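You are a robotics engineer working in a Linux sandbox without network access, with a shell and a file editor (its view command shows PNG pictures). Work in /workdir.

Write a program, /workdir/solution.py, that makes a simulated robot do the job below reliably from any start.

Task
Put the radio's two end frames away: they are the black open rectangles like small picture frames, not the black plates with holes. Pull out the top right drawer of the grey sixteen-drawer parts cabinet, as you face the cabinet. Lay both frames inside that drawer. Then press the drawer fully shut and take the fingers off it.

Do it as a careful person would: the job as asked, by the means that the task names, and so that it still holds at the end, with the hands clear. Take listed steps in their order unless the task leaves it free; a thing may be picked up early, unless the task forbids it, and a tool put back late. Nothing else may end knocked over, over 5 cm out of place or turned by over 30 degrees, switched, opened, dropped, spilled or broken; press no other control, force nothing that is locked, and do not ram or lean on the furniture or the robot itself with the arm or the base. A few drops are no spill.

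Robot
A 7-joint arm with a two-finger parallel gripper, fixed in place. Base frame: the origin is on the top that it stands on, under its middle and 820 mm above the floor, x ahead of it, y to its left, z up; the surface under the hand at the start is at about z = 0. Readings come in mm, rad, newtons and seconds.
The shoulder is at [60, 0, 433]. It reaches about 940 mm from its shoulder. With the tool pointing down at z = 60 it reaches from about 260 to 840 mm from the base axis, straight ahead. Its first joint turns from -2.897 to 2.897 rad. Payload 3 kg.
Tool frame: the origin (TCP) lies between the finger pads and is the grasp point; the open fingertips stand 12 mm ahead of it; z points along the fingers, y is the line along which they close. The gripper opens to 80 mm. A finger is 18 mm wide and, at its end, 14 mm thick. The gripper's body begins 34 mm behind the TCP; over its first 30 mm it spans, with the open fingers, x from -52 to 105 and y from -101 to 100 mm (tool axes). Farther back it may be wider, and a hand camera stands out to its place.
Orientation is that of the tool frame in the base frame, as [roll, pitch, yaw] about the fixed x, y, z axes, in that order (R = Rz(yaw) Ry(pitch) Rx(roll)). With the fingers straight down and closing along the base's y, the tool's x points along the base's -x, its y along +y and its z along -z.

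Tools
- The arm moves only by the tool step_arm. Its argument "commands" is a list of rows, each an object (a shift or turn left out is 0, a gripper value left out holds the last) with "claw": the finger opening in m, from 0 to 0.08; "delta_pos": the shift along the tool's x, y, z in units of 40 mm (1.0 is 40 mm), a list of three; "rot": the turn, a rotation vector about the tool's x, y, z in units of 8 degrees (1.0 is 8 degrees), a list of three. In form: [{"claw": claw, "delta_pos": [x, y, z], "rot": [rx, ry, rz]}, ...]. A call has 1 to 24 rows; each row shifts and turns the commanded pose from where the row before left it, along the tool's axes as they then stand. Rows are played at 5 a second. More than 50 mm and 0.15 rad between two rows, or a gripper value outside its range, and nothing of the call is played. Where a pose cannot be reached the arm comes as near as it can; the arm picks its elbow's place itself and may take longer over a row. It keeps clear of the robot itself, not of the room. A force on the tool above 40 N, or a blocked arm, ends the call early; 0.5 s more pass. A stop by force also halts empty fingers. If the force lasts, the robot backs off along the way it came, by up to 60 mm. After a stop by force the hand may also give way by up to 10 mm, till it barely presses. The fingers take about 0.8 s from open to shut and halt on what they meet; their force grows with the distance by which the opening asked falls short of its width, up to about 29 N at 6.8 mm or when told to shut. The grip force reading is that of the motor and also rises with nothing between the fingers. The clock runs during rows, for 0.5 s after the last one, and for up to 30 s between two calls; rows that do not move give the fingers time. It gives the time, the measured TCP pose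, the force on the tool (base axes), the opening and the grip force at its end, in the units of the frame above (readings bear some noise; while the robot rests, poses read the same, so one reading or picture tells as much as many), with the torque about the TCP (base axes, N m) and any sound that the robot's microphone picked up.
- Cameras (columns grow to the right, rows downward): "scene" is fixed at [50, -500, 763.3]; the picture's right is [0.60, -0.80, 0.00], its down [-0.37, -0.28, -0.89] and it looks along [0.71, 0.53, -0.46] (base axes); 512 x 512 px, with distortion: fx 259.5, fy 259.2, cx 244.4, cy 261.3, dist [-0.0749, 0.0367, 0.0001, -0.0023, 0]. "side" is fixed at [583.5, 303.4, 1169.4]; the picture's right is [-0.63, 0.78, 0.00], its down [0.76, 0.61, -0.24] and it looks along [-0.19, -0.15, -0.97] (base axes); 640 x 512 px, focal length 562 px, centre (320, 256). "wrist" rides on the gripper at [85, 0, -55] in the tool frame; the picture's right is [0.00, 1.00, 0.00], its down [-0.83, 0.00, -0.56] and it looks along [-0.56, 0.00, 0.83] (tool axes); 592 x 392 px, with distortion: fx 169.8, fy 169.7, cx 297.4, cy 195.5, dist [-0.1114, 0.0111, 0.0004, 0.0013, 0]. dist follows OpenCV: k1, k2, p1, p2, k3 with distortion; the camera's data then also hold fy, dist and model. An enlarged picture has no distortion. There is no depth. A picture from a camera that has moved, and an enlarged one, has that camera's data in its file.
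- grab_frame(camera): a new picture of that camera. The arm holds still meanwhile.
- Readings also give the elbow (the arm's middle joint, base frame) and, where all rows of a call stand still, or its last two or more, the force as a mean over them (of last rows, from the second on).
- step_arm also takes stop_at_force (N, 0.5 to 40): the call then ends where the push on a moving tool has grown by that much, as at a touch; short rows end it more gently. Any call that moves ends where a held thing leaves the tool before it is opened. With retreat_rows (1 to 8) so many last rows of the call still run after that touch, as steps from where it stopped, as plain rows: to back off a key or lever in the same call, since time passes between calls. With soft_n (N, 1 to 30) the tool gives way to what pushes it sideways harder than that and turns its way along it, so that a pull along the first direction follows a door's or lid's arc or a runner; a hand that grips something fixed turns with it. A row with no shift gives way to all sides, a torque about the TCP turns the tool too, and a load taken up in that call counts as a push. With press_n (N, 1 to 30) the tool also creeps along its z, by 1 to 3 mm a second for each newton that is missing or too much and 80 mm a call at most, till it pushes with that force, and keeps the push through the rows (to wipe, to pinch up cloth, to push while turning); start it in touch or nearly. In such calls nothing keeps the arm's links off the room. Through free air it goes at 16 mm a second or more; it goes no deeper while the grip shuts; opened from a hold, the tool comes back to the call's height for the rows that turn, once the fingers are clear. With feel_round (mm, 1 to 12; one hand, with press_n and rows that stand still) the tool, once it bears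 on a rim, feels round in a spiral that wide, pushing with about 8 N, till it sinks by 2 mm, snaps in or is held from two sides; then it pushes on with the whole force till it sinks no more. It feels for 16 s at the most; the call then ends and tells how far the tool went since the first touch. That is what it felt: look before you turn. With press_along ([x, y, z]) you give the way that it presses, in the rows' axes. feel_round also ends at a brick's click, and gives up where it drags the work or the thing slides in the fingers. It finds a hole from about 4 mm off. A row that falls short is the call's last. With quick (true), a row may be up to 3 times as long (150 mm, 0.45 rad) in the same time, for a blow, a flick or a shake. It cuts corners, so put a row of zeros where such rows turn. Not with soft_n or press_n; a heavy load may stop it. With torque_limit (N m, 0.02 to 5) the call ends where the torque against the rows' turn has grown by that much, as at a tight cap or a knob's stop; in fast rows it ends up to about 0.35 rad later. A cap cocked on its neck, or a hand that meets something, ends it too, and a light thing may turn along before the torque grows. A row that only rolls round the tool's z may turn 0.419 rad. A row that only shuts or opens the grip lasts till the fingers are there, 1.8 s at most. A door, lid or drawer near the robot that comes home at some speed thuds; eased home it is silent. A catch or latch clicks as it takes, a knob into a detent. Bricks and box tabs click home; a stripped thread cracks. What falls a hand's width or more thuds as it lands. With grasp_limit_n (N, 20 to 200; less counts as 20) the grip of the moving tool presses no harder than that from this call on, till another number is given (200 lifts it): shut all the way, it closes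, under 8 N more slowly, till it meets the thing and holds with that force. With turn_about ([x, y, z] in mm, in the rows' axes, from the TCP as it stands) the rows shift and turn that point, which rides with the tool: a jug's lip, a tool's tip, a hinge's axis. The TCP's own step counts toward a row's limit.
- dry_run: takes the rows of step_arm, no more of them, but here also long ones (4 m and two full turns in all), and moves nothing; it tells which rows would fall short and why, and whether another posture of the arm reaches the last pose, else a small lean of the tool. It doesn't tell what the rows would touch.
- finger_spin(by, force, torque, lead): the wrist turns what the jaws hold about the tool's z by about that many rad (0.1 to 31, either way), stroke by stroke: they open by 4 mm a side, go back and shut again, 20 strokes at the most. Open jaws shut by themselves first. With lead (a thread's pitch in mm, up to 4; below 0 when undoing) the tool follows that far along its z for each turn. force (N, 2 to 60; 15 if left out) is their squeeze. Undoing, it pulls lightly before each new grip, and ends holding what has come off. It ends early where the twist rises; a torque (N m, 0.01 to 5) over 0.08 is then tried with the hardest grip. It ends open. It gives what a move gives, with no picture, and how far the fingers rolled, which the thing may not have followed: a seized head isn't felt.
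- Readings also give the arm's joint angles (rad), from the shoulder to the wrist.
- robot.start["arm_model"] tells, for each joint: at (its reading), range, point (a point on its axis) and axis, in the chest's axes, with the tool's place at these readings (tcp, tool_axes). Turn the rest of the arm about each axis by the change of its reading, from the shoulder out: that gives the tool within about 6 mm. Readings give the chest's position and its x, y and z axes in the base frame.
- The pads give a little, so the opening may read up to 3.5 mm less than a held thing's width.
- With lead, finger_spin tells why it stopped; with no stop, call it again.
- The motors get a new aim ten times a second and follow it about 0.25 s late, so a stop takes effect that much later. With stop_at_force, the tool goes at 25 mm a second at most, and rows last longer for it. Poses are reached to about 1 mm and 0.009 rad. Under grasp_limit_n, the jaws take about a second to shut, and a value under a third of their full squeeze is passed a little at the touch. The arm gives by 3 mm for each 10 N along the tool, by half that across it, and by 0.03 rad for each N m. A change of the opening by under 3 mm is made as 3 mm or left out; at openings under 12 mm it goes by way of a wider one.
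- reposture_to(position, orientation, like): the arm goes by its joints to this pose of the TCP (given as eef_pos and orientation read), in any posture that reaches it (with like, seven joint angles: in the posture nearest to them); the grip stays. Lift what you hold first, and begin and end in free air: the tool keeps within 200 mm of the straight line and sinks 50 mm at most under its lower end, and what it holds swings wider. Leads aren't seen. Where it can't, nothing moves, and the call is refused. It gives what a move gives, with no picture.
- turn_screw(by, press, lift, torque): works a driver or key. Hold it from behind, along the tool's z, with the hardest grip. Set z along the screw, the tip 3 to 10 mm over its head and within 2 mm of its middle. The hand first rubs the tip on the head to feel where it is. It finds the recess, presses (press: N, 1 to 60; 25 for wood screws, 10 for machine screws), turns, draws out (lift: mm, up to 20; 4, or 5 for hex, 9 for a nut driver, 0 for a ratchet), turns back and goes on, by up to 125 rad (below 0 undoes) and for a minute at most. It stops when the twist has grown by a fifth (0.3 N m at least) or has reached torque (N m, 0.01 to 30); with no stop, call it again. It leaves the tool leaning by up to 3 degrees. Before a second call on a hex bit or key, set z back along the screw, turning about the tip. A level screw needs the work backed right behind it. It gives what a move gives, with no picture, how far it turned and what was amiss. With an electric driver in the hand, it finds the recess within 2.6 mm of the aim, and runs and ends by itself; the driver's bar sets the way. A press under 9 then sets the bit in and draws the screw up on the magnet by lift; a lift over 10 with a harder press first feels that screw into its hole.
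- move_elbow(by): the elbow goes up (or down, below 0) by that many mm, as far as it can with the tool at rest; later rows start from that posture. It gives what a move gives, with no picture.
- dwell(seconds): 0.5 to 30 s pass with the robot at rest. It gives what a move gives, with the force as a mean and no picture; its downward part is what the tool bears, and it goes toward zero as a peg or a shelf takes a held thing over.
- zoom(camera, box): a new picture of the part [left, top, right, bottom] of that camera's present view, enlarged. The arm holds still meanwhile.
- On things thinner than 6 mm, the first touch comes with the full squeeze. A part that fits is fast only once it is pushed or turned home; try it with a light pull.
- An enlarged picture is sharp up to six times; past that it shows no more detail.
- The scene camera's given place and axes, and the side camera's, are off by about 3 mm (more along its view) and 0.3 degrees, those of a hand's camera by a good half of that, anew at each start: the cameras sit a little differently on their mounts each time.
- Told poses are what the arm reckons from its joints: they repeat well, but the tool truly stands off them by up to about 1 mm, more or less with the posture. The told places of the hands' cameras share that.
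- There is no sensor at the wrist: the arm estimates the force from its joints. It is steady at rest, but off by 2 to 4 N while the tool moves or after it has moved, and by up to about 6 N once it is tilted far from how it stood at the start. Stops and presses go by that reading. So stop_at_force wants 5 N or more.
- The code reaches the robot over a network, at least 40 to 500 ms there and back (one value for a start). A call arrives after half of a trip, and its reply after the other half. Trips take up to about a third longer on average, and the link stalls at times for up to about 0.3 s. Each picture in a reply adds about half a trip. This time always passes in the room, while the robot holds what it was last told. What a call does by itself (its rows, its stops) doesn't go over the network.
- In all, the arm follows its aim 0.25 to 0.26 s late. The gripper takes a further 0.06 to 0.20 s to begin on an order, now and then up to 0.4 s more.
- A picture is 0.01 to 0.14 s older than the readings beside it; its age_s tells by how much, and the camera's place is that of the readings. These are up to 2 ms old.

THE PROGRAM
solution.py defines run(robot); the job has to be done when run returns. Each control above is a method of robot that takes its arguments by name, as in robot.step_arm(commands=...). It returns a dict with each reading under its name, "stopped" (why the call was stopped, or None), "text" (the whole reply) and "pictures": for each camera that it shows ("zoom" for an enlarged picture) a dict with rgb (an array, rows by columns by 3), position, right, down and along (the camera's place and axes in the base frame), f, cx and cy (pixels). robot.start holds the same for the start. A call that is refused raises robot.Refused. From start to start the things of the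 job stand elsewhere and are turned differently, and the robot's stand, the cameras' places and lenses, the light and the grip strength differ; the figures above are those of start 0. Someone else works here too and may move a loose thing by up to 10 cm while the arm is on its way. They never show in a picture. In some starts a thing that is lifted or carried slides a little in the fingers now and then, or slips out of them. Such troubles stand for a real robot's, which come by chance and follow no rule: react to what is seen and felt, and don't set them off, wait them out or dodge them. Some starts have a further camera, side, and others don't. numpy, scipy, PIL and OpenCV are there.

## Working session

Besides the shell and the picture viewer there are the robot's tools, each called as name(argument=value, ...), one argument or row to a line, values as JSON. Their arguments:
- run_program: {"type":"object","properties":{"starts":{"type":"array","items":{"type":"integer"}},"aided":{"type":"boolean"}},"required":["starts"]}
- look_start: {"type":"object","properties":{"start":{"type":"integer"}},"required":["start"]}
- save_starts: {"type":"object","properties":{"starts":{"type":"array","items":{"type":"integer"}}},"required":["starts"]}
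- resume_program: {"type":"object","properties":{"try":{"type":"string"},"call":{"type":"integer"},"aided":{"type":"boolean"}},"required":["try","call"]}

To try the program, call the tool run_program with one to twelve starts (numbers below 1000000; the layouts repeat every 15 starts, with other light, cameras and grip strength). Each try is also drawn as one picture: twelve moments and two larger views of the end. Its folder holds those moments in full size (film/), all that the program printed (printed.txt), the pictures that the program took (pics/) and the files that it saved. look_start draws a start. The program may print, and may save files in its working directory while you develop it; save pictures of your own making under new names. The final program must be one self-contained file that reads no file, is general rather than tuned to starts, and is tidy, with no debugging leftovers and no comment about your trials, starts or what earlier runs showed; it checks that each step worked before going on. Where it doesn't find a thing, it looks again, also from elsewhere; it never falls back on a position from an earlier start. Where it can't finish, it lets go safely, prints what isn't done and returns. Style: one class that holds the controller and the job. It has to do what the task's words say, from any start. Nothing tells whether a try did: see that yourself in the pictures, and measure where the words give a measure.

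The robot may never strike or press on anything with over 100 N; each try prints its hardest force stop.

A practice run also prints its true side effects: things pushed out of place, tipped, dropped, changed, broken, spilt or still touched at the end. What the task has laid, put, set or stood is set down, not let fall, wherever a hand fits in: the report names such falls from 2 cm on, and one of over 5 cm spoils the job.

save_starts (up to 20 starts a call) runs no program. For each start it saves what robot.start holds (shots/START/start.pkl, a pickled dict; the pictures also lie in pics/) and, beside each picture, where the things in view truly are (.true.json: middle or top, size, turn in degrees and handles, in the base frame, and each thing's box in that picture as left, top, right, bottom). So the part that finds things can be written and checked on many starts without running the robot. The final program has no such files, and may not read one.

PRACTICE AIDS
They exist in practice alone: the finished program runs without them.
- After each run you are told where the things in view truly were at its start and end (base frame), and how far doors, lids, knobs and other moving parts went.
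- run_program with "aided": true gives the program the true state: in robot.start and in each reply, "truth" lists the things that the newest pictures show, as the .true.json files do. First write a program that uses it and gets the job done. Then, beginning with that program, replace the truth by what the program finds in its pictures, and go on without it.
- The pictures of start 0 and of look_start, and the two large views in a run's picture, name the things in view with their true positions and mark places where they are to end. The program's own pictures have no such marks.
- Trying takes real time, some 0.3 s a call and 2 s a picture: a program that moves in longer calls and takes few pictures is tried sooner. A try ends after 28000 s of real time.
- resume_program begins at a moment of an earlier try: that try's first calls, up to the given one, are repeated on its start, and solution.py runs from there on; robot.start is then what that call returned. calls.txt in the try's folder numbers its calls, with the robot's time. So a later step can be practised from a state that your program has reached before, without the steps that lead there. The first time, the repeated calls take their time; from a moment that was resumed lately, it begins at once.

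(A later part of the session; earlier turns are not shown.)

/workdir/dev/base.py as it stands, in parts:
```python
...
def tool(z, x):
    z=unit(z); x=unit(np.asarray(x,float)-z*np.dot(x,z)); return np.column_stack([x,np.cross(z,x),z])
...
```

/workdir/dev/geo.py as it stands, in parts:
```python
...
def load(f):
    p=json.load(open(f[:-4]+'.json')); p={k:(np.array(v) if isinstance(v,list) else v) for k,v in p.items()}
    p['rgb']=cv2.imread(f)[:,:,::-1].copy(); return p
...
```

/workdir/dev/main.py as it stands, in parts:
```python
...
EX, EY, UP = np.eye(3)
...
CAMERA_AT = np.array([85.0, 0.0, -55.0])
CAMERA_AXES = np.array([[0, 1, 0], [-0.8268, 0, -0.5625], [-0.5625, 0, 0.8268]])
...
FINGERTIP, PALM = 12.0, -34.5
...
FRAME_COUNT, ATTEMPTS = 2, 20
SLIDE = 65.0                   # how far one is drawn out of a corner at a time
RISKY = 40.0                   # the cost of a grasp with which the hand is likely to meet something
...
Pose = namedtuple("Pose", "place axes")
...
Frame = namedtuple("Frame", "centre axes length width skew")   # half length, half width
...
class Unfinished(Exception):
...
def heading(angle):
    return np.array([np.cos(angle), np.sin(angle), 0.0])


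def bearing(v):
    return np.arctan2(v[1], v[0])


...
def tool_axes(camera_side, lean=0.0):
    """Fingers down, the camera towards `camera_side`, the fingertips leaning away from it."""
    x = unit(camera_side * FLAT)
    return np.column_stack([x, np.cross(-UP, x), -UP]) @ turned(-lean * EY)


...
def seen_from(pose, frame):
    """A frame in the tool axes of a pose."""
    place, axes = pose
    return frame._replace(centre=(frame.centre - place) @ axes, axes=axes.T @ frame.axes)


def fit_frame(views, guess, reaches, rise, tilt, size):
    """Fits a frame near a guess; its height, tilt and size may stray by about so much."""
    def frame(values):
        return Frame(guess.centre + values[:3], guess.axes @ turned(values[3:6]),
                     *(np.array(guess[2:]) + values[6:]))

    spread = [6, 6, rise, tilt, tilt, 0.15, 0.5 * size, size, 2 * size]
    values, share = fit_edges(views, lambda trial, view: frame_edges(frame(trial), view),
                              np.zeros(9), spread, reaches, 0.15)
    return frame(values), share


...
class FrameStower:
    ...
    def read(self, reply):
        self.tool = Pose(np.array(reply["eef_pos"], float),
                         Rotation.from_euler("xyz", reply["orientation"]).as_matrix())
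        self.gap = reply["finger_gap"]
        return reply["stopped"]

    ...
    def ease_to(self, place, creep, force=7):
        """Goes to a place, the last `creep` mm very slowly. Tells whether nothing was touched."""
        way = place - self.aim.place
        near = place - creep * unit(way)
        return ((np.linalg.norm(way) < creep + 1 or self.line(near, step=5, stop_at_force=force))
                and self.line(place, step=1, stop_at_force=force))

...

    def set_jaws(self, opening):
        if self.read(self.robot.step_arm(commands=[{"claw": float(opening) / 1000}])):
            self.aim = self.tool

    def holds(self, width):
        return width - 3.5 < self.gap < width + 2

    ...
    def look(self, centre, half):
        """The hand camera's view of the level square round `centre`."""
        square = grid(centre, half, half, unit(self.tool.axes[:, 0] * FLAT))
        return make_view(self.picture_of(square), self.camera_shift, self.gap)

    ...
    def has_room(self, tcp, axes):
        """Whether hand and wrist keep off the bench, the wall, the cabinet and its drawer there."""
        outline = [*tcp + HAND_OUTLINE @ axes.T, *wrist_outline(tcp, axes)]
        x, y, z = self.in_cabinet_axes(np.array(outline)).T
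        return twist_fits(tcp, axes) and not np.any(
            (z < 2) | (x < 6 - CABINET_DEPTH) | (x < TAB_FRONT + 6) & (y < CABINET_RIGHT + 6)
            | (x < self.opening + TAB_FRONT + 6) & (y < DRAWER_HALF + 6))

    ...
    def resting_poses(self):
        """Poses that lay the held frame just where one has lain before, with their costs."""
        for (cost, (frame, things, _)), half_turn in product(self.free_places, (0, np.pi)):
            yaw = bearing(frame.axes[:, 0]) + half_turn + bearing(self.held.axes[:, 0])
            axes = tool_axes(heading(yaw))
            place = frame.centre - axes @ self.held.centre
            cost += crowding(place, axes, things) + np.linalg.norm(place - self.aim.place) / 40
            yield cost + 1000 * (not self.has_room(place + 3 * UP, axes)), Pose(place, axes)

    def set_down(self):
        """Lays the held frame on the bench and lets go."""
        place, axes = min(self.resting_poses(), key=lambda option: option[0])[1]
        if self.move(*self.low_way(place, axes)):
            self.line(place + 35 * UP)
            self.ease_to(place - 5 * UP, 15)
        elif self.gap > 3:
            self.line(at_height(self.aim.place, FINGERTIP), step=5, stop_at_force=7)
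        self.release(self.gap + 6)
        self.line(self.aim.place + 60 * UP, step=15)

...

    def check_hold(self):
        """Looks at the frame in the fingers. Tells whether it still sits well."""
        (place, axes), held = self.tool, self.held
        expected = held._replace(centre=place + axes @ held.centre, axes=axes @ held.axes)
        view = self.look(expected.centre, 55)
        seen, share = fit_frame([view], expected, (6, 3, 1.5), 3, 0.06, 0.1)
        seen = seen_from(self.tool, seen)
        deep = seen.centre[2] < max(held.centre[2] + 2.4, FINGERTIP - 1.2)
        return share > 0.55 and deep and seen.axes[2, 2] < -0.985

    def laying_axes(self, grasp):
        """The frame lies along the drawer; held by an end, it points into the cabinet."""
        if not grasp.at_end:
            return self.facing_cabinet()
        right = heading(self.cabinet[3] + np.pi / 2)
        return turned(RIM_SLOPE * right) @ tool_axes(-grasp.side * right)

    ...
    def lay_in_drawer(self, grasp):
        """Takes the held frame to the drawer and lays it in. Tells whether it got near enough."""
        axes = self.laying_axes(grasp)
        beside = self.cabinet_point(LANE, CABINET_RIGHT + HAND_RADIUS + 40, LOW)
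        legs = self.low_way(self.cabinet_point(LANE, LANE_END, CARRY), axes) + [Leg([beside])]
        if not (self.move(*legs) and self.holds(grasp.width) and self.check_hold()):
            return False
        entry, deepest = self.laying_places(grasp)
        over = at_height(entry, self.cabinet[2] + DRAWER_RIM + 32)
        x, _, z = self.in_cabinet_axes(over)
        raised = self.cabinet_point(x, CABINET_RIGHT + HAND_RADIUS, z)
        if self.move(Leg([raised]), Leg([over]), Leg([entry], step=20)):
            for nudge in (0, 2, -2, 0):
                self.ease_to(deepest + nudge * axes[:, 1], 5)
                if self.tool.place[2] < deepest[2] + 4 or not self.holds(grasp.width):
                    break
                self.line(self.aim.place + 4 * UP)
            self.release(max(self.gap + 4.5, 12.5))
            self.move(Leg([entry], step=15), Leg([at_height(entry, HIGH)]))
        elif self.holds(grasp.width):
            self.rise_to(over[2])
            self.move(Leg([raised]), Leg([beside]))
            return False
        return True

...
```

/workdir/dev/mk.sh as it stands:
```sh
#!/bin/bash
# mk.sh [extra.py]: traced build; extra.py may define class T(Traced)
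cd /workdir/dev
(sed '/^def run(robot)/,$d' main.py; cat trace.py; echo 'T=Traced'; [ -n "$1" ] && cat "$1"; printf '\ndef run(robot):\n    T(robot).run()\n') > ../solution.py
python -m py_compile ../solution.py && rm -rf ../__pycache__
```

View /workdir/dev/m.png

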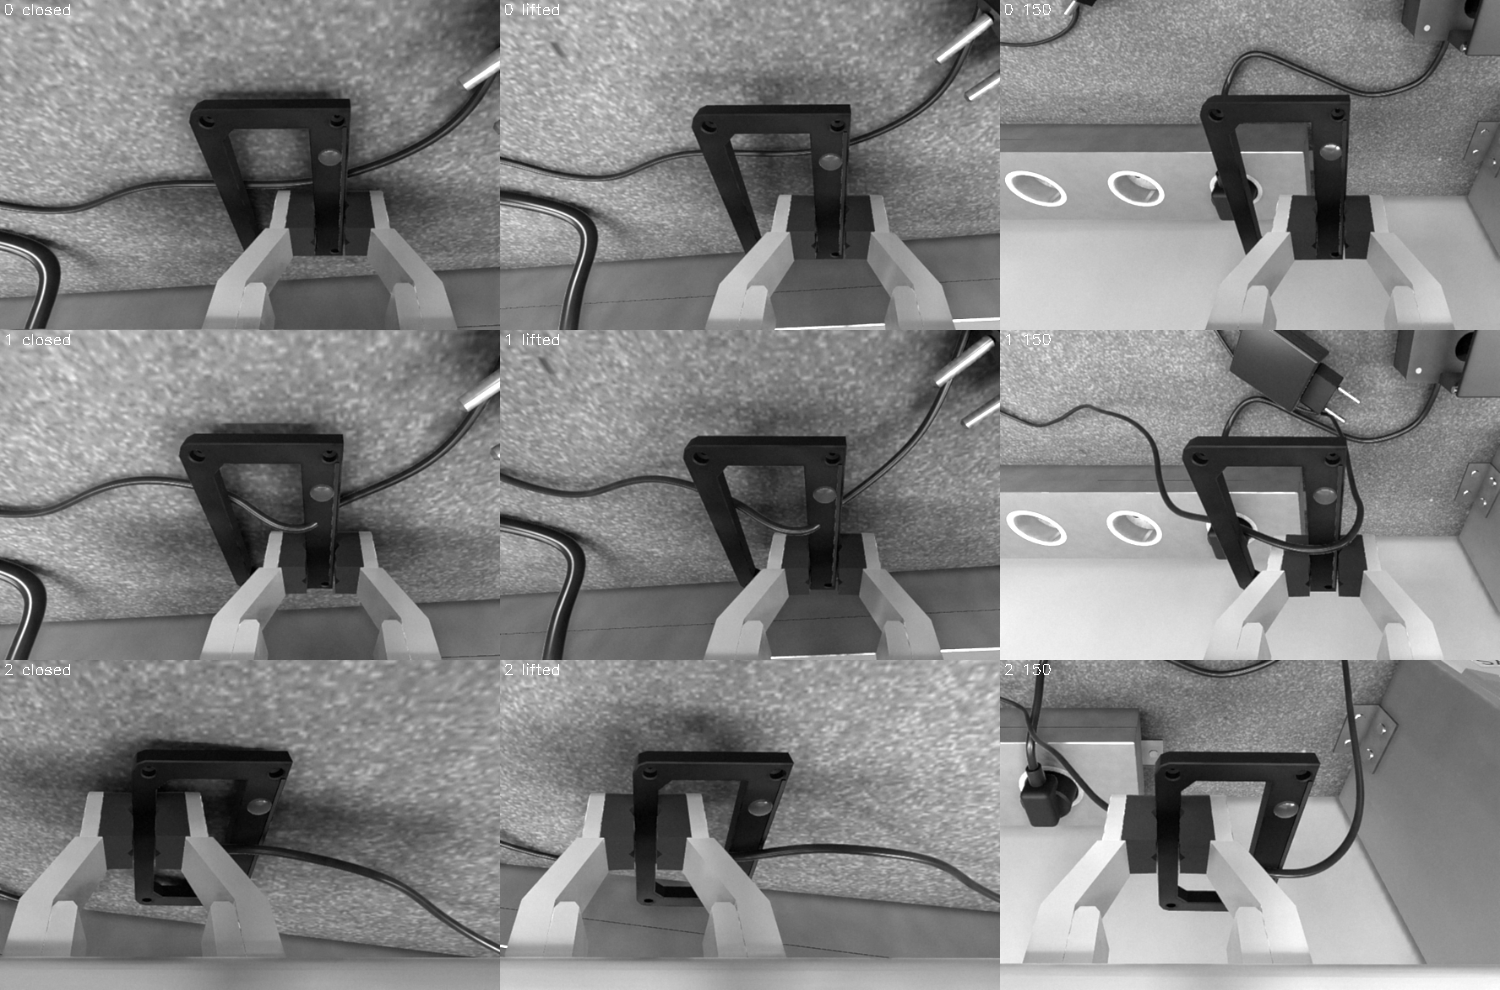

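```bash
cd /workdir; cat > dev/t29.py <<'E'
import sys,pickle,glob; sys.path.insert(0,'/workdir/dev')
from main import *
np.set_printoptions(precision=1,suppress=True,linewidth=200,sign=' ',floatmode='fixed')
D=[]
for f in sorted(glob.glob('/workdir/runs/039_*/log.pkl')):
    L=pickle.load(open(f,'rb'))
    for k in range(6):
        e={x['tag']:x for x in L if x['k']==k}
        if '150' in e:
            for x in e.values():
                x['view']['log']=np.log(x['view']['grey']+8); x['tool']=Pose(*x['tool'])
                x['t']=(np.array(x['truth']['centre'])+2.5*UP-x['tool'].place)@x['tool'].axes
            D.append((f.split('/')[-2][9:],k,e,Frame(*e['150']['held'])))
def world(tool,h): return h._replace(centre=tool.place+tool.axes@h.centre,axes=tool.axes@h.axes)
def rv(a,b): return Rotation.from_matrix(a.axes@b.axes.T).as_rotvec(degrees=True)
if __name__=='__main__':
  print(D[0][2]['150']['truth'])
  for n,k,e,h in D:
    o={}
    for tag in e:
        x=e[tag]; s,sh=fit_frame([x['view']],world(x['tool'],h),(6,3,1.5),3,0.06,0.1); o[tag]=(seen_from(x['tool'],s),sh)
    print('%4s %d'%(n,k),'held',h.centre,'true',e['lifted']['t'],'d',e['150']['t']-e['lifted']['t'],'tilt',e['lifted']['truth'].get('tilt'),e['150']['truth'].get('tilt'),'| z',np.array([o[t][0].centre[2] for t in ('closed','lifted','150')]),'d',o['150'][0].centre-o['lifted'][0].centre,rv(o['150'][0],o['lifted'][0]),'%.2f'%o['150'][1])
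E
python dev/t29.py
```

```text
{'name': 'end frame', 'centre': [586.0, 131.0, 139.0], 'size': [84.0, 44.0, 5.0], 'yaw': -180.0, 'tilt': 0, 'foot_top_z': [137.0, 142.0]}
  12 1 held [  0.5 -16.6   9.7] true [  2.0 -17.0   7.3] d [-0.9  0.2 -0.4] tilt 0 0 | z [ 9.1  9.4  9.5] d [ 0.9  0.8  0.1] [ 0.0  0.1  0.1] 0.87
  12 2 held [ -0.2 -38.4   9.0] true [  1.2 -37.0   7.0] d [-0.3 -2.0 -0.5] tilt 0 4 | z [ 10.1  10.2   9.6] d [-0.1  1.2 -0.5] [-0.2 -0.1 -0.2] 0.95
  12 4 held [ 14.6 -19.6   5.8] true [ 15.4 -21.3   4.5] d [-0.6  0.6  0.4] tilt 3 4 | z [ 6.1  7.0  7.7] d [ 0.5  0.2  0.7] [ 0.7 -0.1  0.0] 0.88
 200 0 held [ 14.5  15.7  10.4] true [ 15.6  17.5   8.8] d [-2.1 -0.2 -0.7] tilt 0 0 | z [ 9.7  9.7  9.3] d [-0.2  0.2 -0.5] [ 0.5 -0.3  0.2] 1.00
 200 1 held [ 15.0  17.8   9.7] true [ 15.1  17.6   7.3] d [-0.9  0.7  2.4] tilt 0 4 | z [  9.3   8.9  10.8] d [ 0.0  0.8  2.0] [ 0.3 -3.0 -0.4] 0.96
 200 2 held [ -0.2 -37.6   7.8] true [ -1.8 -37.0   7.5] d [-0.9 -2.1 -0.3] tilt 0 4 | z [ 9.7  9.5  9.7] d [-1.5 -0.7  0.2] [-0.3 -0.1 -0.1] 0.99
 200 3 held [-8.8 17.4  7.6] true [-9.2 17.3  7.1] d [ 0.8  2.1  4.7] tilt 0 5 | z [  9.1   9.3  11.7] d [ 2.4 -1.1  2.4] [ 0.3  4.7 -0.1] 0.89
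 200 5 held [ -5.5 -20.0   5.5] true [ -7.1 -19.3   5.7] d [ 0.5  0.0 -0.1] tilt 16 1 | z [ 7.6  8.0  8.2] d [ 0.1 -0.9  0.3] [ 0.6  0.4  0.5] 0.92
 201 0 held [ -4.8 -16.6   6.1] true [ -5.4 -17.0   6.0] d [ 0.1  0.3 -0.6] tilt 3 2 | z [ 6.5  8.0  7.8] d [ 0.2 -0.0 -0.2] [-0.1 -0.2 -0.1] 0.88
 201 1 held [ -4.9 -16.6   6.1] true [ -5.2 -16.5   5.6] d [-0.2 -0.5 -0.3] tilt 3 2 | z [ 6.4  8.1  7.9] d [ 0.4 -0.0 -0.1] [-0.1 -0.1  0.1] 0.88
 201 3 held [-10.0  18.0   7.8] true [-10.6  18.3   7.2] d [ 0.1 -0.8  1.1] tilt 0 2 | z [ 9.2  9.6  9.7] d [ 1.3 -1.6  0.1] [-0.4  3.0 -0.9] 0.98
 201 4 held [  0.6  18.0   8.6] true [  0.5  18.2   6.5] d [-0.7 -1.6 -0.1] tilt 1 1 | z [ 8.0  8.2  8.5] d [-0.7 -0.8  0.3] [ 0.1  0.4 -0.1] 0.98
 201 5 held [-15.3 -20.4   8.7] true [-16.1 -19.5   8.8] d [-0.5 -1.3  2.2] tilt 0 4 | z [ 10.7  10.5  11.8] d [-1.6 -0.9  1.3] [-3.9 -0.1 -3.2] 0.88
   4 0 held [-0.6 18.9  9.1] true [  1.5  18.0   7.6] d [-0.6  1.0  0.1] tilt 0 0 | z [ 8.7  8.7  8.7] d [-0.6 -1.3  0.0] [ 0.0  0.1 -0.2] 1.00
   4 1 held [-15.4 -17.3   5.5] true [-14.4 -16.3   6.0] d [-1.5  0.2  0.1] tilt 4 4 | z [ 1.3  8.1  8.3] d [-1.1 -1.4  0.3] [ 0.1  0.1  0.3] 0.89
   4 2 held [  0.3  16.2   6.0] true [  1.4  15.8   5.9] d [-0.8  1.6 -0.6] tilt 5 5 | z [ 7.7  7.5  7.7] d [-0.4 -1.5  0.1] [ 0.1  0.0  0.0] 0.98
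   4 3 held [-5.1 18.5  8.8] true [-5.5 17.7  7.3] d [ 1.1  1.7  0.4] tilt 0 0 | z [ 9.4  9.4  9.3] d [-1.0  0.6 -0.1] [-0.2 -0.1  0.1] 0.95
   4 4 held [-0.3 18.1  7.9] true [-1.7 18.2  6.8] d [ 1.7  1.1  0.7] tilt 0 0 | z [ 9.1  8.8  9.1] d [-1.1  1.1  0.3] [-0.1  0.1 -0.2] 0.98
   4 5 held [  0.1  17.3   8.4] true [-0.6 18.0  7.4] d [ 1.3  1.1 -0.6] tilt 0 1 | z [ 8.5  9.1  9.3] d [-1.5  0.6  0.2] [-0.3  0.3 -0.3] 0.98
   8 0 held [ -0.1 -16.1   5.4] true [ -0.0 -16.2   5.3] d [ 0.6 -0.0 -0.5] tilt 3 3 | z [ 3.7  6.9  6.8] d [ 0.3  0.2 -0.1] [-0.5 -0.2 -0.2] 0.83
   8 1 held [  4.8 -16.6   6.1] true [  6.3 -15.8   5.0] d [-0.2 -0.5  0.4] tilt 3 3 | z [ 5.7  7.5  6.9] d [-0.4  0.1 -0.6] [-0.2 -0.7 -0.4] 0.91
   8 2 held [  4.6 -16.8   6.6] true [  5.8 -16.0   5.7] d [ 0.3 -0.5 -0.0] tilt 3 3 | z [ 5.7  7.1  6.8] d [ 0.3 -0.3 -0.3] [-0.3 -0.4 -0.2] 0.92
   8 3 held [-6.0 17.3  6.6] true [-8.1 18.3  7.4] d [ 1.0  0.1 -0.5] tilt 1 1 | z [ 8.6  8.5  8.8] d [-1.2  0.5  0.3] [-0.3  0.2 -0.2] 0.95
   8 4 held [-5.0 17.3  7.0] true [-6.3 18.7  7.1] d [-0.1 -0.5 -0.0] tilt 0 0 | z [ 9.1  9.0  7.7] d [ 0.3 -0.9 -1.3] [-1.1  1.6 -0.9] 0.98
   8 5 held [-5.1 17.6  7.5] true [-6.1 18.7  6.8] d [ 0.3 -0.4  0.1] tilt 0 0 | z [ 9.1  8.8  7.8] d [ 0.8 -1.8 -1.0] [-1.4  2.0 -1.2] 0.85
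  97 0 held [ 10.2 -16.9   4.9] true [  9.4 -16.2   5.0] d [-0.5 -0.7  2.4] tilt 3 1 | z [ 6.0  6.9  8.9] d [-0.2  0.4  2.0] [-0.2 -4.5 -0.1] 0.93
  97 1 held [ 13.8 -15.5   4.3] true [ 13.2 -16.7   3.2] d [ 0.6  0.2  1.0] tilt 5 6 | z [ 5.3  5.6  5.7] d [-0.1  0.4  0.1] [-0.6 -0.6 -0.5] 0.93
  97 2 held [-15.0  18.3   6.2] true [-14.7  17.3   4.2] d [-0.4  0.8  0.4] tilt 8 1 | z [ 5.9  6.7  6.9] d [-0.4  0.1  0.3] [ 0.2  0.1  0.1] 0.95
  97 3 held [-6.2 17.8  8.7] true [-5.0 18.3  7.8] d [-0.8 -0.4 -0.1] tilt 0 0 | z [  9.7  10.0   9.9] d [ 0.3 -0.5 -0.1] [-0.0  0.2 -0.2] 1.00
  97 4 held [-4.4 18.5  8.0] true [-5.1 18.4  7.0] d [ 1.3 -0.1 -0.0] tilt 0 0 | z [ 9.3  9.0  9.3] d [ 1.0  0.1  0.3] [-0.0  0.4 -0.1] 1.00
  97 5 held [-0.2 18.6  8.1] true [-0.1 18.6  7.6] d [ 0.9 -0.4  0.1] tilt 0 0 | z [ 9.0  9.7  9.3] d [ 0.9 -0.5 -0.4] [-0.4  0.1 -0.0] 0.98
```

```bash
cd /workdir; cat > dev/t30.py <<'E'
from t29 import *
def tv(x): return dict(x['view'],eye=CAMERA_AT+x['shift']@CAMERA_AXES,axes=CAMERA_AXES)
def depth(f): return f.centre@f.axes[:,2]/f.axes[2,2]
for n,k,e,h in D:
    out=[]
    ref,s0=fit_frame([tv(e['lifted'])],h,(6,3,1.5),3,0.06,0.1)
    for reaches,tilt in (((6,3,1.5),0.06),((4,2,1.2),0.06),((4,2,1.2),0.12)):
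        s,sh=fit_frame([tv(e['150'])],ref,reaches,3,tilt,0.01)
        out.append('%4.1f %4.1f %s %.2f'%(depth(s)-depth(ref),(s.centre-ref.centre)[2],rv(s,ref),sh))
    print('%4s %d'%(n,k),'%4.1f %4.1f %.2f'%(depth(h),depth(ref),s0),'true %4.1f %4.1f'%(e['lifted']['t'][2],(e['150']['t']-e['lifted']['t'])[2]),' | '.join(out))
E
cd dev; python t30.py
```

```text
  12 1  9.6  9.4 0.96 true  7.3 -0.4  0.1  0.1 [-0.0  0.1  0.1] 0.88 |  0.2  0.2 [ 0.1  0.1  0.1] 0.87 |  0.2  0.2 [ 0.1  0.1  0.1] 0.87
  12 2  9.1  9.9 1.00 true  7.0 -0.5 -0.3 -0.1 [-0.2 -0.4 -0.2] 0.99 | -0.4 -0.1 [-0.4 -0.5 -0.4] 0.93 | -0.5 -0.1 [-0.4 -0.5 -0.4] 0.93
  12 4  8.2  9.1 0.84 true  4.5  0.4  0.4  0.3 [ 0.5 -0.1 -0.0] 0.88 |  0.4  0.3 [ 0.4 -0.1 -0.0] 0.88 |  0.4  0.3 [ 0.5 -0.1 -0.0] 0.88
 200 0 10.1 10.1 1.00 true  8.8 -0.7 -0.4 -0.2 [ 0.3 -0.2  0.0] 1.00 |  0.0  0.0 [-0.0  0.1 -0.1] 0.96 |  0.0  0.0 [-0.0  0.1 -0.1] 0.96
 200 1  9.3  9.1 0.99 true  7.3  2.4  1.1  2.0 [ 0.4 -3.1 -0.4] 0.97 |  1.2  2.0 [ 0.3 -3.1 -0.4] 0.93 |  1.0  2.0 [ 0.4 -3.2 -0.3] 0.93
 200 2  7.7  9.3 0.99 true  7.5 -0.3  0.1  0.3 [-0.3 -0.2 -0.2] 0.99 |  0.1  0.2 [-0.2 -0.2 -0.2] 0.99 |  0.1  0.2 [-0.3 -0.2 -0.2] 0.99
 200 3  7.8 10.0 0.93 true  7.1  4.7  3.6  4.1 [-1.3  7.5 -1.8] 0.98 |  3.9  4.4 [-1.5  7.8 -2.0] 0.86 |  4.4  4.8 [-1.9  8.5 -2.4] 0.91
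 200 5  5.2  8.0 0.93 true  5.7 -0.1  0.5  0.3 [ 0.6  0.1  0.3] 0.90 |  0.4  0.3 [ 0.6  0.2  0.2] 0.92 |  0.5  0.3 [ 0.7  0.2  0.3] 0.92
 201 0  6.0  8.2 0.95 true  6.0 -0.6  0.3  0.2 [ 0.4  0.3  0.2] 0.90 |  0.3  0.2 [ 0.4  0.3  0.2] 0.90 |  0.3  0.2 [ 0.4  0.4  0.2] 0.90
 201 1  5.9  8.3 0.96 true  5.6 -0.3  0.4  0.3 [ 0.4  0.6  0.4] 0.86 |  0.4  0.3 [ 0.4  0.5  0.3] 0.90 |  0.4  0.4 [ 0.5  0.6  0.4] 0.90
 201 3  8.0  9.9 0.92 true  7.2  1.1  1.3  1.7 [ 0.3  1.9 -0.2] 0.95 |  1.3  1.8 [-0.1  2.4 -0.5] 1.00 |  1.5  1.9 [-0.2  2.6 -0.6] 1.00
 201 4  8.9  9.1 0.94 true  6.5 -0.1  0.4  0.3 [-0.1  0.6 -0.3] 1.00 |  0.4  0.4 [-0.1  0.7 -0.4] 1.00 |  0.5  0.4 [-0.2  0.7 -0.4] 1.00
 201 5  8.4 10.9 0.91 true  8.8  2.2  1.1  2.4 [-0.0  4.2  0.2] 0.85 |  1.2  2.5 [ 0.1  4.5  0.3] 0.78 |  1.2  2.6 [ 0.1  4.6  0.4] 0.77
   4 0  8.6  9.0 0.98 true  7.6  0.1  0.4  0.3 [-0.4  0.4 -0.3] 1.00 |  0.5  0.4 [-0.5  0.5 -0.3] 0.98 |  0.6  0.4 [-0.6  0.6 -0.4] 0.98
   4 1  7.1  9.5 0.97 true  6.0  0.1  0.8  0.7 [-0.5 -0.6 -0.3] 0.89 |  0.8  0.7 [-0.5 -0.6 -0.3] 0.89 |  0.7  0.4 [-1.0 -1.5 -0.8] 0.89
   4 2  4.5  7.0 0.97 true  5.9 -0.6  0.6  0.4 [-0.5  0.7 -0.4] 0.97 |  0.7  0.5 [-0.6  0.8 -0.4] 0.97 |  0.8  0.6 [-0.7  0.8 -0.4] 0.97
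   4 3  9.0  9.9 0.92 true  7.3  0.4  0.5  0.4 [-0.5  0.4 -0.2] 0.95 |  0.5  0.4 [-0.4  0.4 -0.2] 0.95 |  0.6  0.5 [-0.5  0.4 -0.2] 0.95
   4 4  8.0  9.8 0.97 true  6.8  0.7  0.5  0.4 [-0.4  0.4 -0.3] 0.98 |  0.5  0.4 [-0.4  0.5 -0.4] 0.98 |  0.6  0.4 [-0.4  0.5 -0.4] 0.98
   4 5  8.7  9.6 0.98 true  7.4 -0.6  0.5  0.4 [-0.4  0.4 -0.2] 0.98 |  0.6  0.5 [-0.4  0.5 -0.3] 0.98 |  0.7  0.5 [-0.5  0.5 -0.3] 0.98
   8 0  5.7  8.0 0.95 true  5.3 -0.5 -0.1 -0.1 [ 0.0  0.3  0.2] 0.85 |  0.2  0.1 [ 0.2  0.5  0.3] 0.90 |  0.2  0.1 [ 0.2  0.5  0.3] 0.90
   8 1  6.4  8.2 0.99 true  5.0  0.4 -0.1 -0.1 [ 0.2 -0.3 -0.2] 0.88 | -0.1 -0.1 [ 0.1 -0.2 -0.2] 0.88 | -0.1 -0.1 [ 0.1 -0.3 -0.2] 0.90
   8 2  6.8  8.0 0.97 true  5.7 -0.0  0.0 -0.0 [ 0.2 -0.2 -0.1] 0.93 |  0.0 -0.0 [ 0.2 -0.1 -0.1] 0.93 |  0.0 -0.0 [ 0.2 -0.2 -0.1] 0.93
   8 3  6.6  9.1 0.91 true  7.4 -0.5  0.6  0.6 [-0.4  0.7 -0.5] 0.98 |  0.7  0.6 [-0.5  0.7 -0.5] 0.98 |  0.9  0.9 [-0.5  0.7 -0.5] 0.94
   8 4  7.2  9.3 0.96 true  7.1 -0.0  0.5  0.5 [-0.3  0.6 -0.3] 1.00 |  0.7  0.6 [-0.7  0.8 -0.4] 1.00 |  0.8  0.7 [-0.4  0.6 -0.3] 0.95
   8 5  7.9  9.3 0.96 true  6.8  0.1  0.6  0.2 [-2.5  3.7 -2.1] 0.85 |  0.8  0.7 [-0.8  0.8 -0.4] 0.98 |  1.0  0.4 [-2.8  4.1 -2.4] 0.84
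  97 0  5.4  8.0 1.00 true  5.0  2.4  2.0  2.6 [ 0.1 -4.1  0.0] 0.93 |  2.0  2.6 [ 0.2 -4.1  0.1] 0.93 |  1.8  2.4 [ 0.0 -4.3 -0.1] 0.93
  97 1  5.4  7.8 1.00 true  3.2  1.0 -0.4 -0.3 [-0.3 -0.3 -0.3] 0.93 | -0.2 -0.1 [-0.0 -0.1 -0.1] 0.93 | -0.1 -0.1 [-0.1 -0.0 -0.1] 0.90
  97 2  6.1  7.4 0.95 true  4.2  0.4  0.2  0.2 [ 0.0 -0.1  0.0] 0.95 |  0.2  0.2 [ 0.0  0.1 -0.0] 0.95 |  0.1  0.1 [ 0.1 -0.0 -0.0] 0.97
  97 3  8.6 10.1 0.95 true  7.8 -0.1  0.6  0.5 [-0.3  0.6 -0.4] 1.00 |  0.6  0.5 [-0.3  0.6 -0.4] 1.00 |  0.6  0.6 [-0.4  0.7 -0.4] 1.00
  97 4  8.1  9.9 0.93 true  7.0 -0.0  0.6  0.6 [-0.3  0.8 -0.3] 1.00 |  0.7  0.7 [-0.3  0.9 -0.4] 1.00 |  0.8  0.7 [-0.3  1.0 -0.4] 1.00
  97 5  8.2 10.0 0.95 true  7.6  0.1  0.7  0.5 [-0.6  0.5 -0.3] 0.98 |  0.7  0.5 [-0.7  0.6 -0.3] 0.98 |  0.8  0.6 [-0.7  0.6 -0.3] 0.98
```

```bash
cd /workdir; python - <<'E'
p='dev/main.py'; s=open(p).read()
def rep(a,b,n=1):
    global s
    assert s.count(a)==n,(s.count(a),a)
    s=s.replace(a,b)
a=s.index('    def check_hold(self)'); b=s.index('    def laying_axes(self')
s=s[:a]+'''    def look_at_held(self):
        """Measures anew how the frame sits in the fingers. Tells whether it was seen."""
        view = self.look(self.tool.place + self.tool.axes @ self.held.centre, 55)
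        view.update(eye=CAMERA_AT + self.camera_shift @ CAMERA_AXES, axes=CAMERA_AXES)
        seen, share = fit_frame([view], self.held, (5, 2.5, 1.2), 3, 0.06, 0.01)
        if share > 0.55:
            self.held = seen
        return share > 0.55

    def sits_well(self, slack):
        """Whether the held frame is still level and has slid by less than `slack`."""
        before = pinch_depth(self.held)
        return (self.look_at_held() and pinch_depth(self.held) - before < slack
                and self.held.axes[2, 2] < -0.98)

'''+s[b:]
rep('''def fit_frame(views''','''def pinch_depth(held):
    """Where the upper face of a frame, given in tool axes, crosses the tool's z axis."""
    return held.centre @ held.axes[:, 2] / held.axes[2, 2]


def fit_frame(views''')
rep('''        axes = self.laying_axes(grasp)
        beside = ''','''        slack = max(SLACK, FINGERTIP - SLACK - pinch_depth(self.held))
        self.look_at_held()
        axes = self.laying_axes(grasp)
        beside = ''')
rep('self.holds(grasp.width) and self.check_hold()):','self.holds(grasp.width) and self.sits_well(slack)):')
rep('''SLIDE = 65.0 ''','''SLACK = 1.7                    # how far one may slide in the fingers, and the least grip left
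SLIDE = 65.0 ''')
rep('''        """Poses that lay the held frame just where one has lain before, with their costs."""
''','''        """Poses that hold the frame just over where one has lain before, with their costs.

        It is not pressed down there, since a lead may run under it.
        """
        held = self.held
        lift = 2 + np.abs(held.axes[2, :2]) @ [held.length, held.width]
''')
rep('''bearing(self.held.axes[:, 0])
            axes = tool_axes(heading(yaw))
            place = frame.centre - axes @ self.held.centre
''','''bearing(held.axes[:, 0])
            axes = tool_axes(heading(yaw))
            place = frame.centre - axes @ held.centre + lift * UP
''')
rep('self.has_room(place + 3 * UP, axes)','self.has_room(place, axes)')
rep('self.ease_to(place - 5 * UP, 15)','self.ease_to(place, 6)')
open(p,'w').write(s)
t=open('dev/trace.py').read()
a=t.index('    def check_hold('); b=t.index('    def set_jaws(')
t=t[:a]+'''    def sits_well(self,slack):
        b=self.held; r=super().sits_well(slack)
        self.p('slid %.1f/%.1f'%(pinch_depth(self.held)-pinch_depth(b),slack),'' if r else 'SLID','' if b is not self.held else 'UNSEEN')
        return r
'''+t[b:]
open('dev/trace.py','w').write(t)
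E
cat > dev/t31.py <<'E'
from t29 import *
def tv(x): return dict(x['view'],eye=CAMERA_AT+x['shift']@CAMERA_AXES,axes=CAMERA_AXES)
for n,k,e,h in D:
    ref,s0=fit_frame([tv(e['lifted'])],h,(5,2.5,1.2),3,0.06,0.01)
    s,sh=fit_frame([tv(e['150'])],ref,(5,2.5,1.2),3,0.06,0.01)
    print('%s-%d %.2f %.2f t%.1f e%.1f/%.1f %.0f;'%(n,k,s0,sh,(e['150']['t']-e['lifted']['t'])[2],pinch_depth(s)-pinch_depth(ref),max(SLACK,12-SLACK-pinch_depth(h)),np.degrees(np.arccos(-s.axes[2,2]))),end=' ')
E
cd dev; python t31.py; rm -rf __pycache__
```

```text
12-1 0.96 0.87 t-0.4 e0.3/1.7 1; 12-2 0.99 0.92 t-0.5 e-0.3/1.7 3; 12-4 0.82 0.88 t0.4 e0.9/2.1 5; 200-0 1.00 0.96 t-0.7 e0.2/1.7 0; 200-1 0.99 0.95 t2.4 e1.2/1.7 3; 200-2 0.99 0.99 t-0.3 e-0.0/2.6 2; 200-3 0.96 0.84 t4.7 e3.8/2.5 11; 200-5 0.90 0.93 t-0.1 e0.9/5.1 4; 201-0 0.95 0.87 t-0.6 e0.2/4.3 6; 201-1 0.95 0.88 t-0.3 e0.2/4.4 6; 201-3 0.93 0.98 t1.1 e1.3/2.3 5; 201-4 0.94 1.00 t-0.1 e0.5/1.7 3; 201-5 0.93 0.81 t2.2 e1.0/1.9 5; 4-0 1.00 1.00 t0.1 e0.7/1.7 2; 4-1 1.00 0.89 t0.1 e0.7/3.2 4; 4-2 0.97 0.97 t-0.6 e0.6/5.8 3; 4-3 0.92 0.89 t0.4 e0.5/1.7 2; 4-4 0.97 1.00 t0.7 e0.6/2.3 4; 4-5 0.98 1.00 t-0.6 e0.7/1.7 3; 8-0 0.97 0.90 t-0.5 e-0.1/4.6 6; 8-1 0.96 0.90 t0.4 e-0.2/3.9 5; 8-2 0.97 0.91 t-0.0 e-0.0/3.5 4; 8-3 0.93 1.00 t-0.5 e0.7/3.7 5; 8-4 0.93 1.00 t-0.0 e0.7/3.1 4; 8-5 0.93 0.98 t0.1 e0.8/2.4 4; 97-0 1.00 0.93 t2.4 e2.0/4.9 3; 97-1 1.00 0.90 t1.0 e-0.2/4.9 7; 97-2 0.97 0.97 t0.4 e0.2/4.2 1; 97-3 0.96 1.00 t-0.1 e0.7/1.7 3; 97-4 0.95 1.00 t-0.0 e0.6/2.2 4; 97-5 0.97 0.98 t0.1 e0.6/2.1 3; 
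```

```bash
cd /workdir; awk 'length>100{print FILENAME": "FNR": "length": "$0}' dev/main.py; dev/mk.sh; cp dev/main.py dev/main_v7.py
```

```text
(no output)
```

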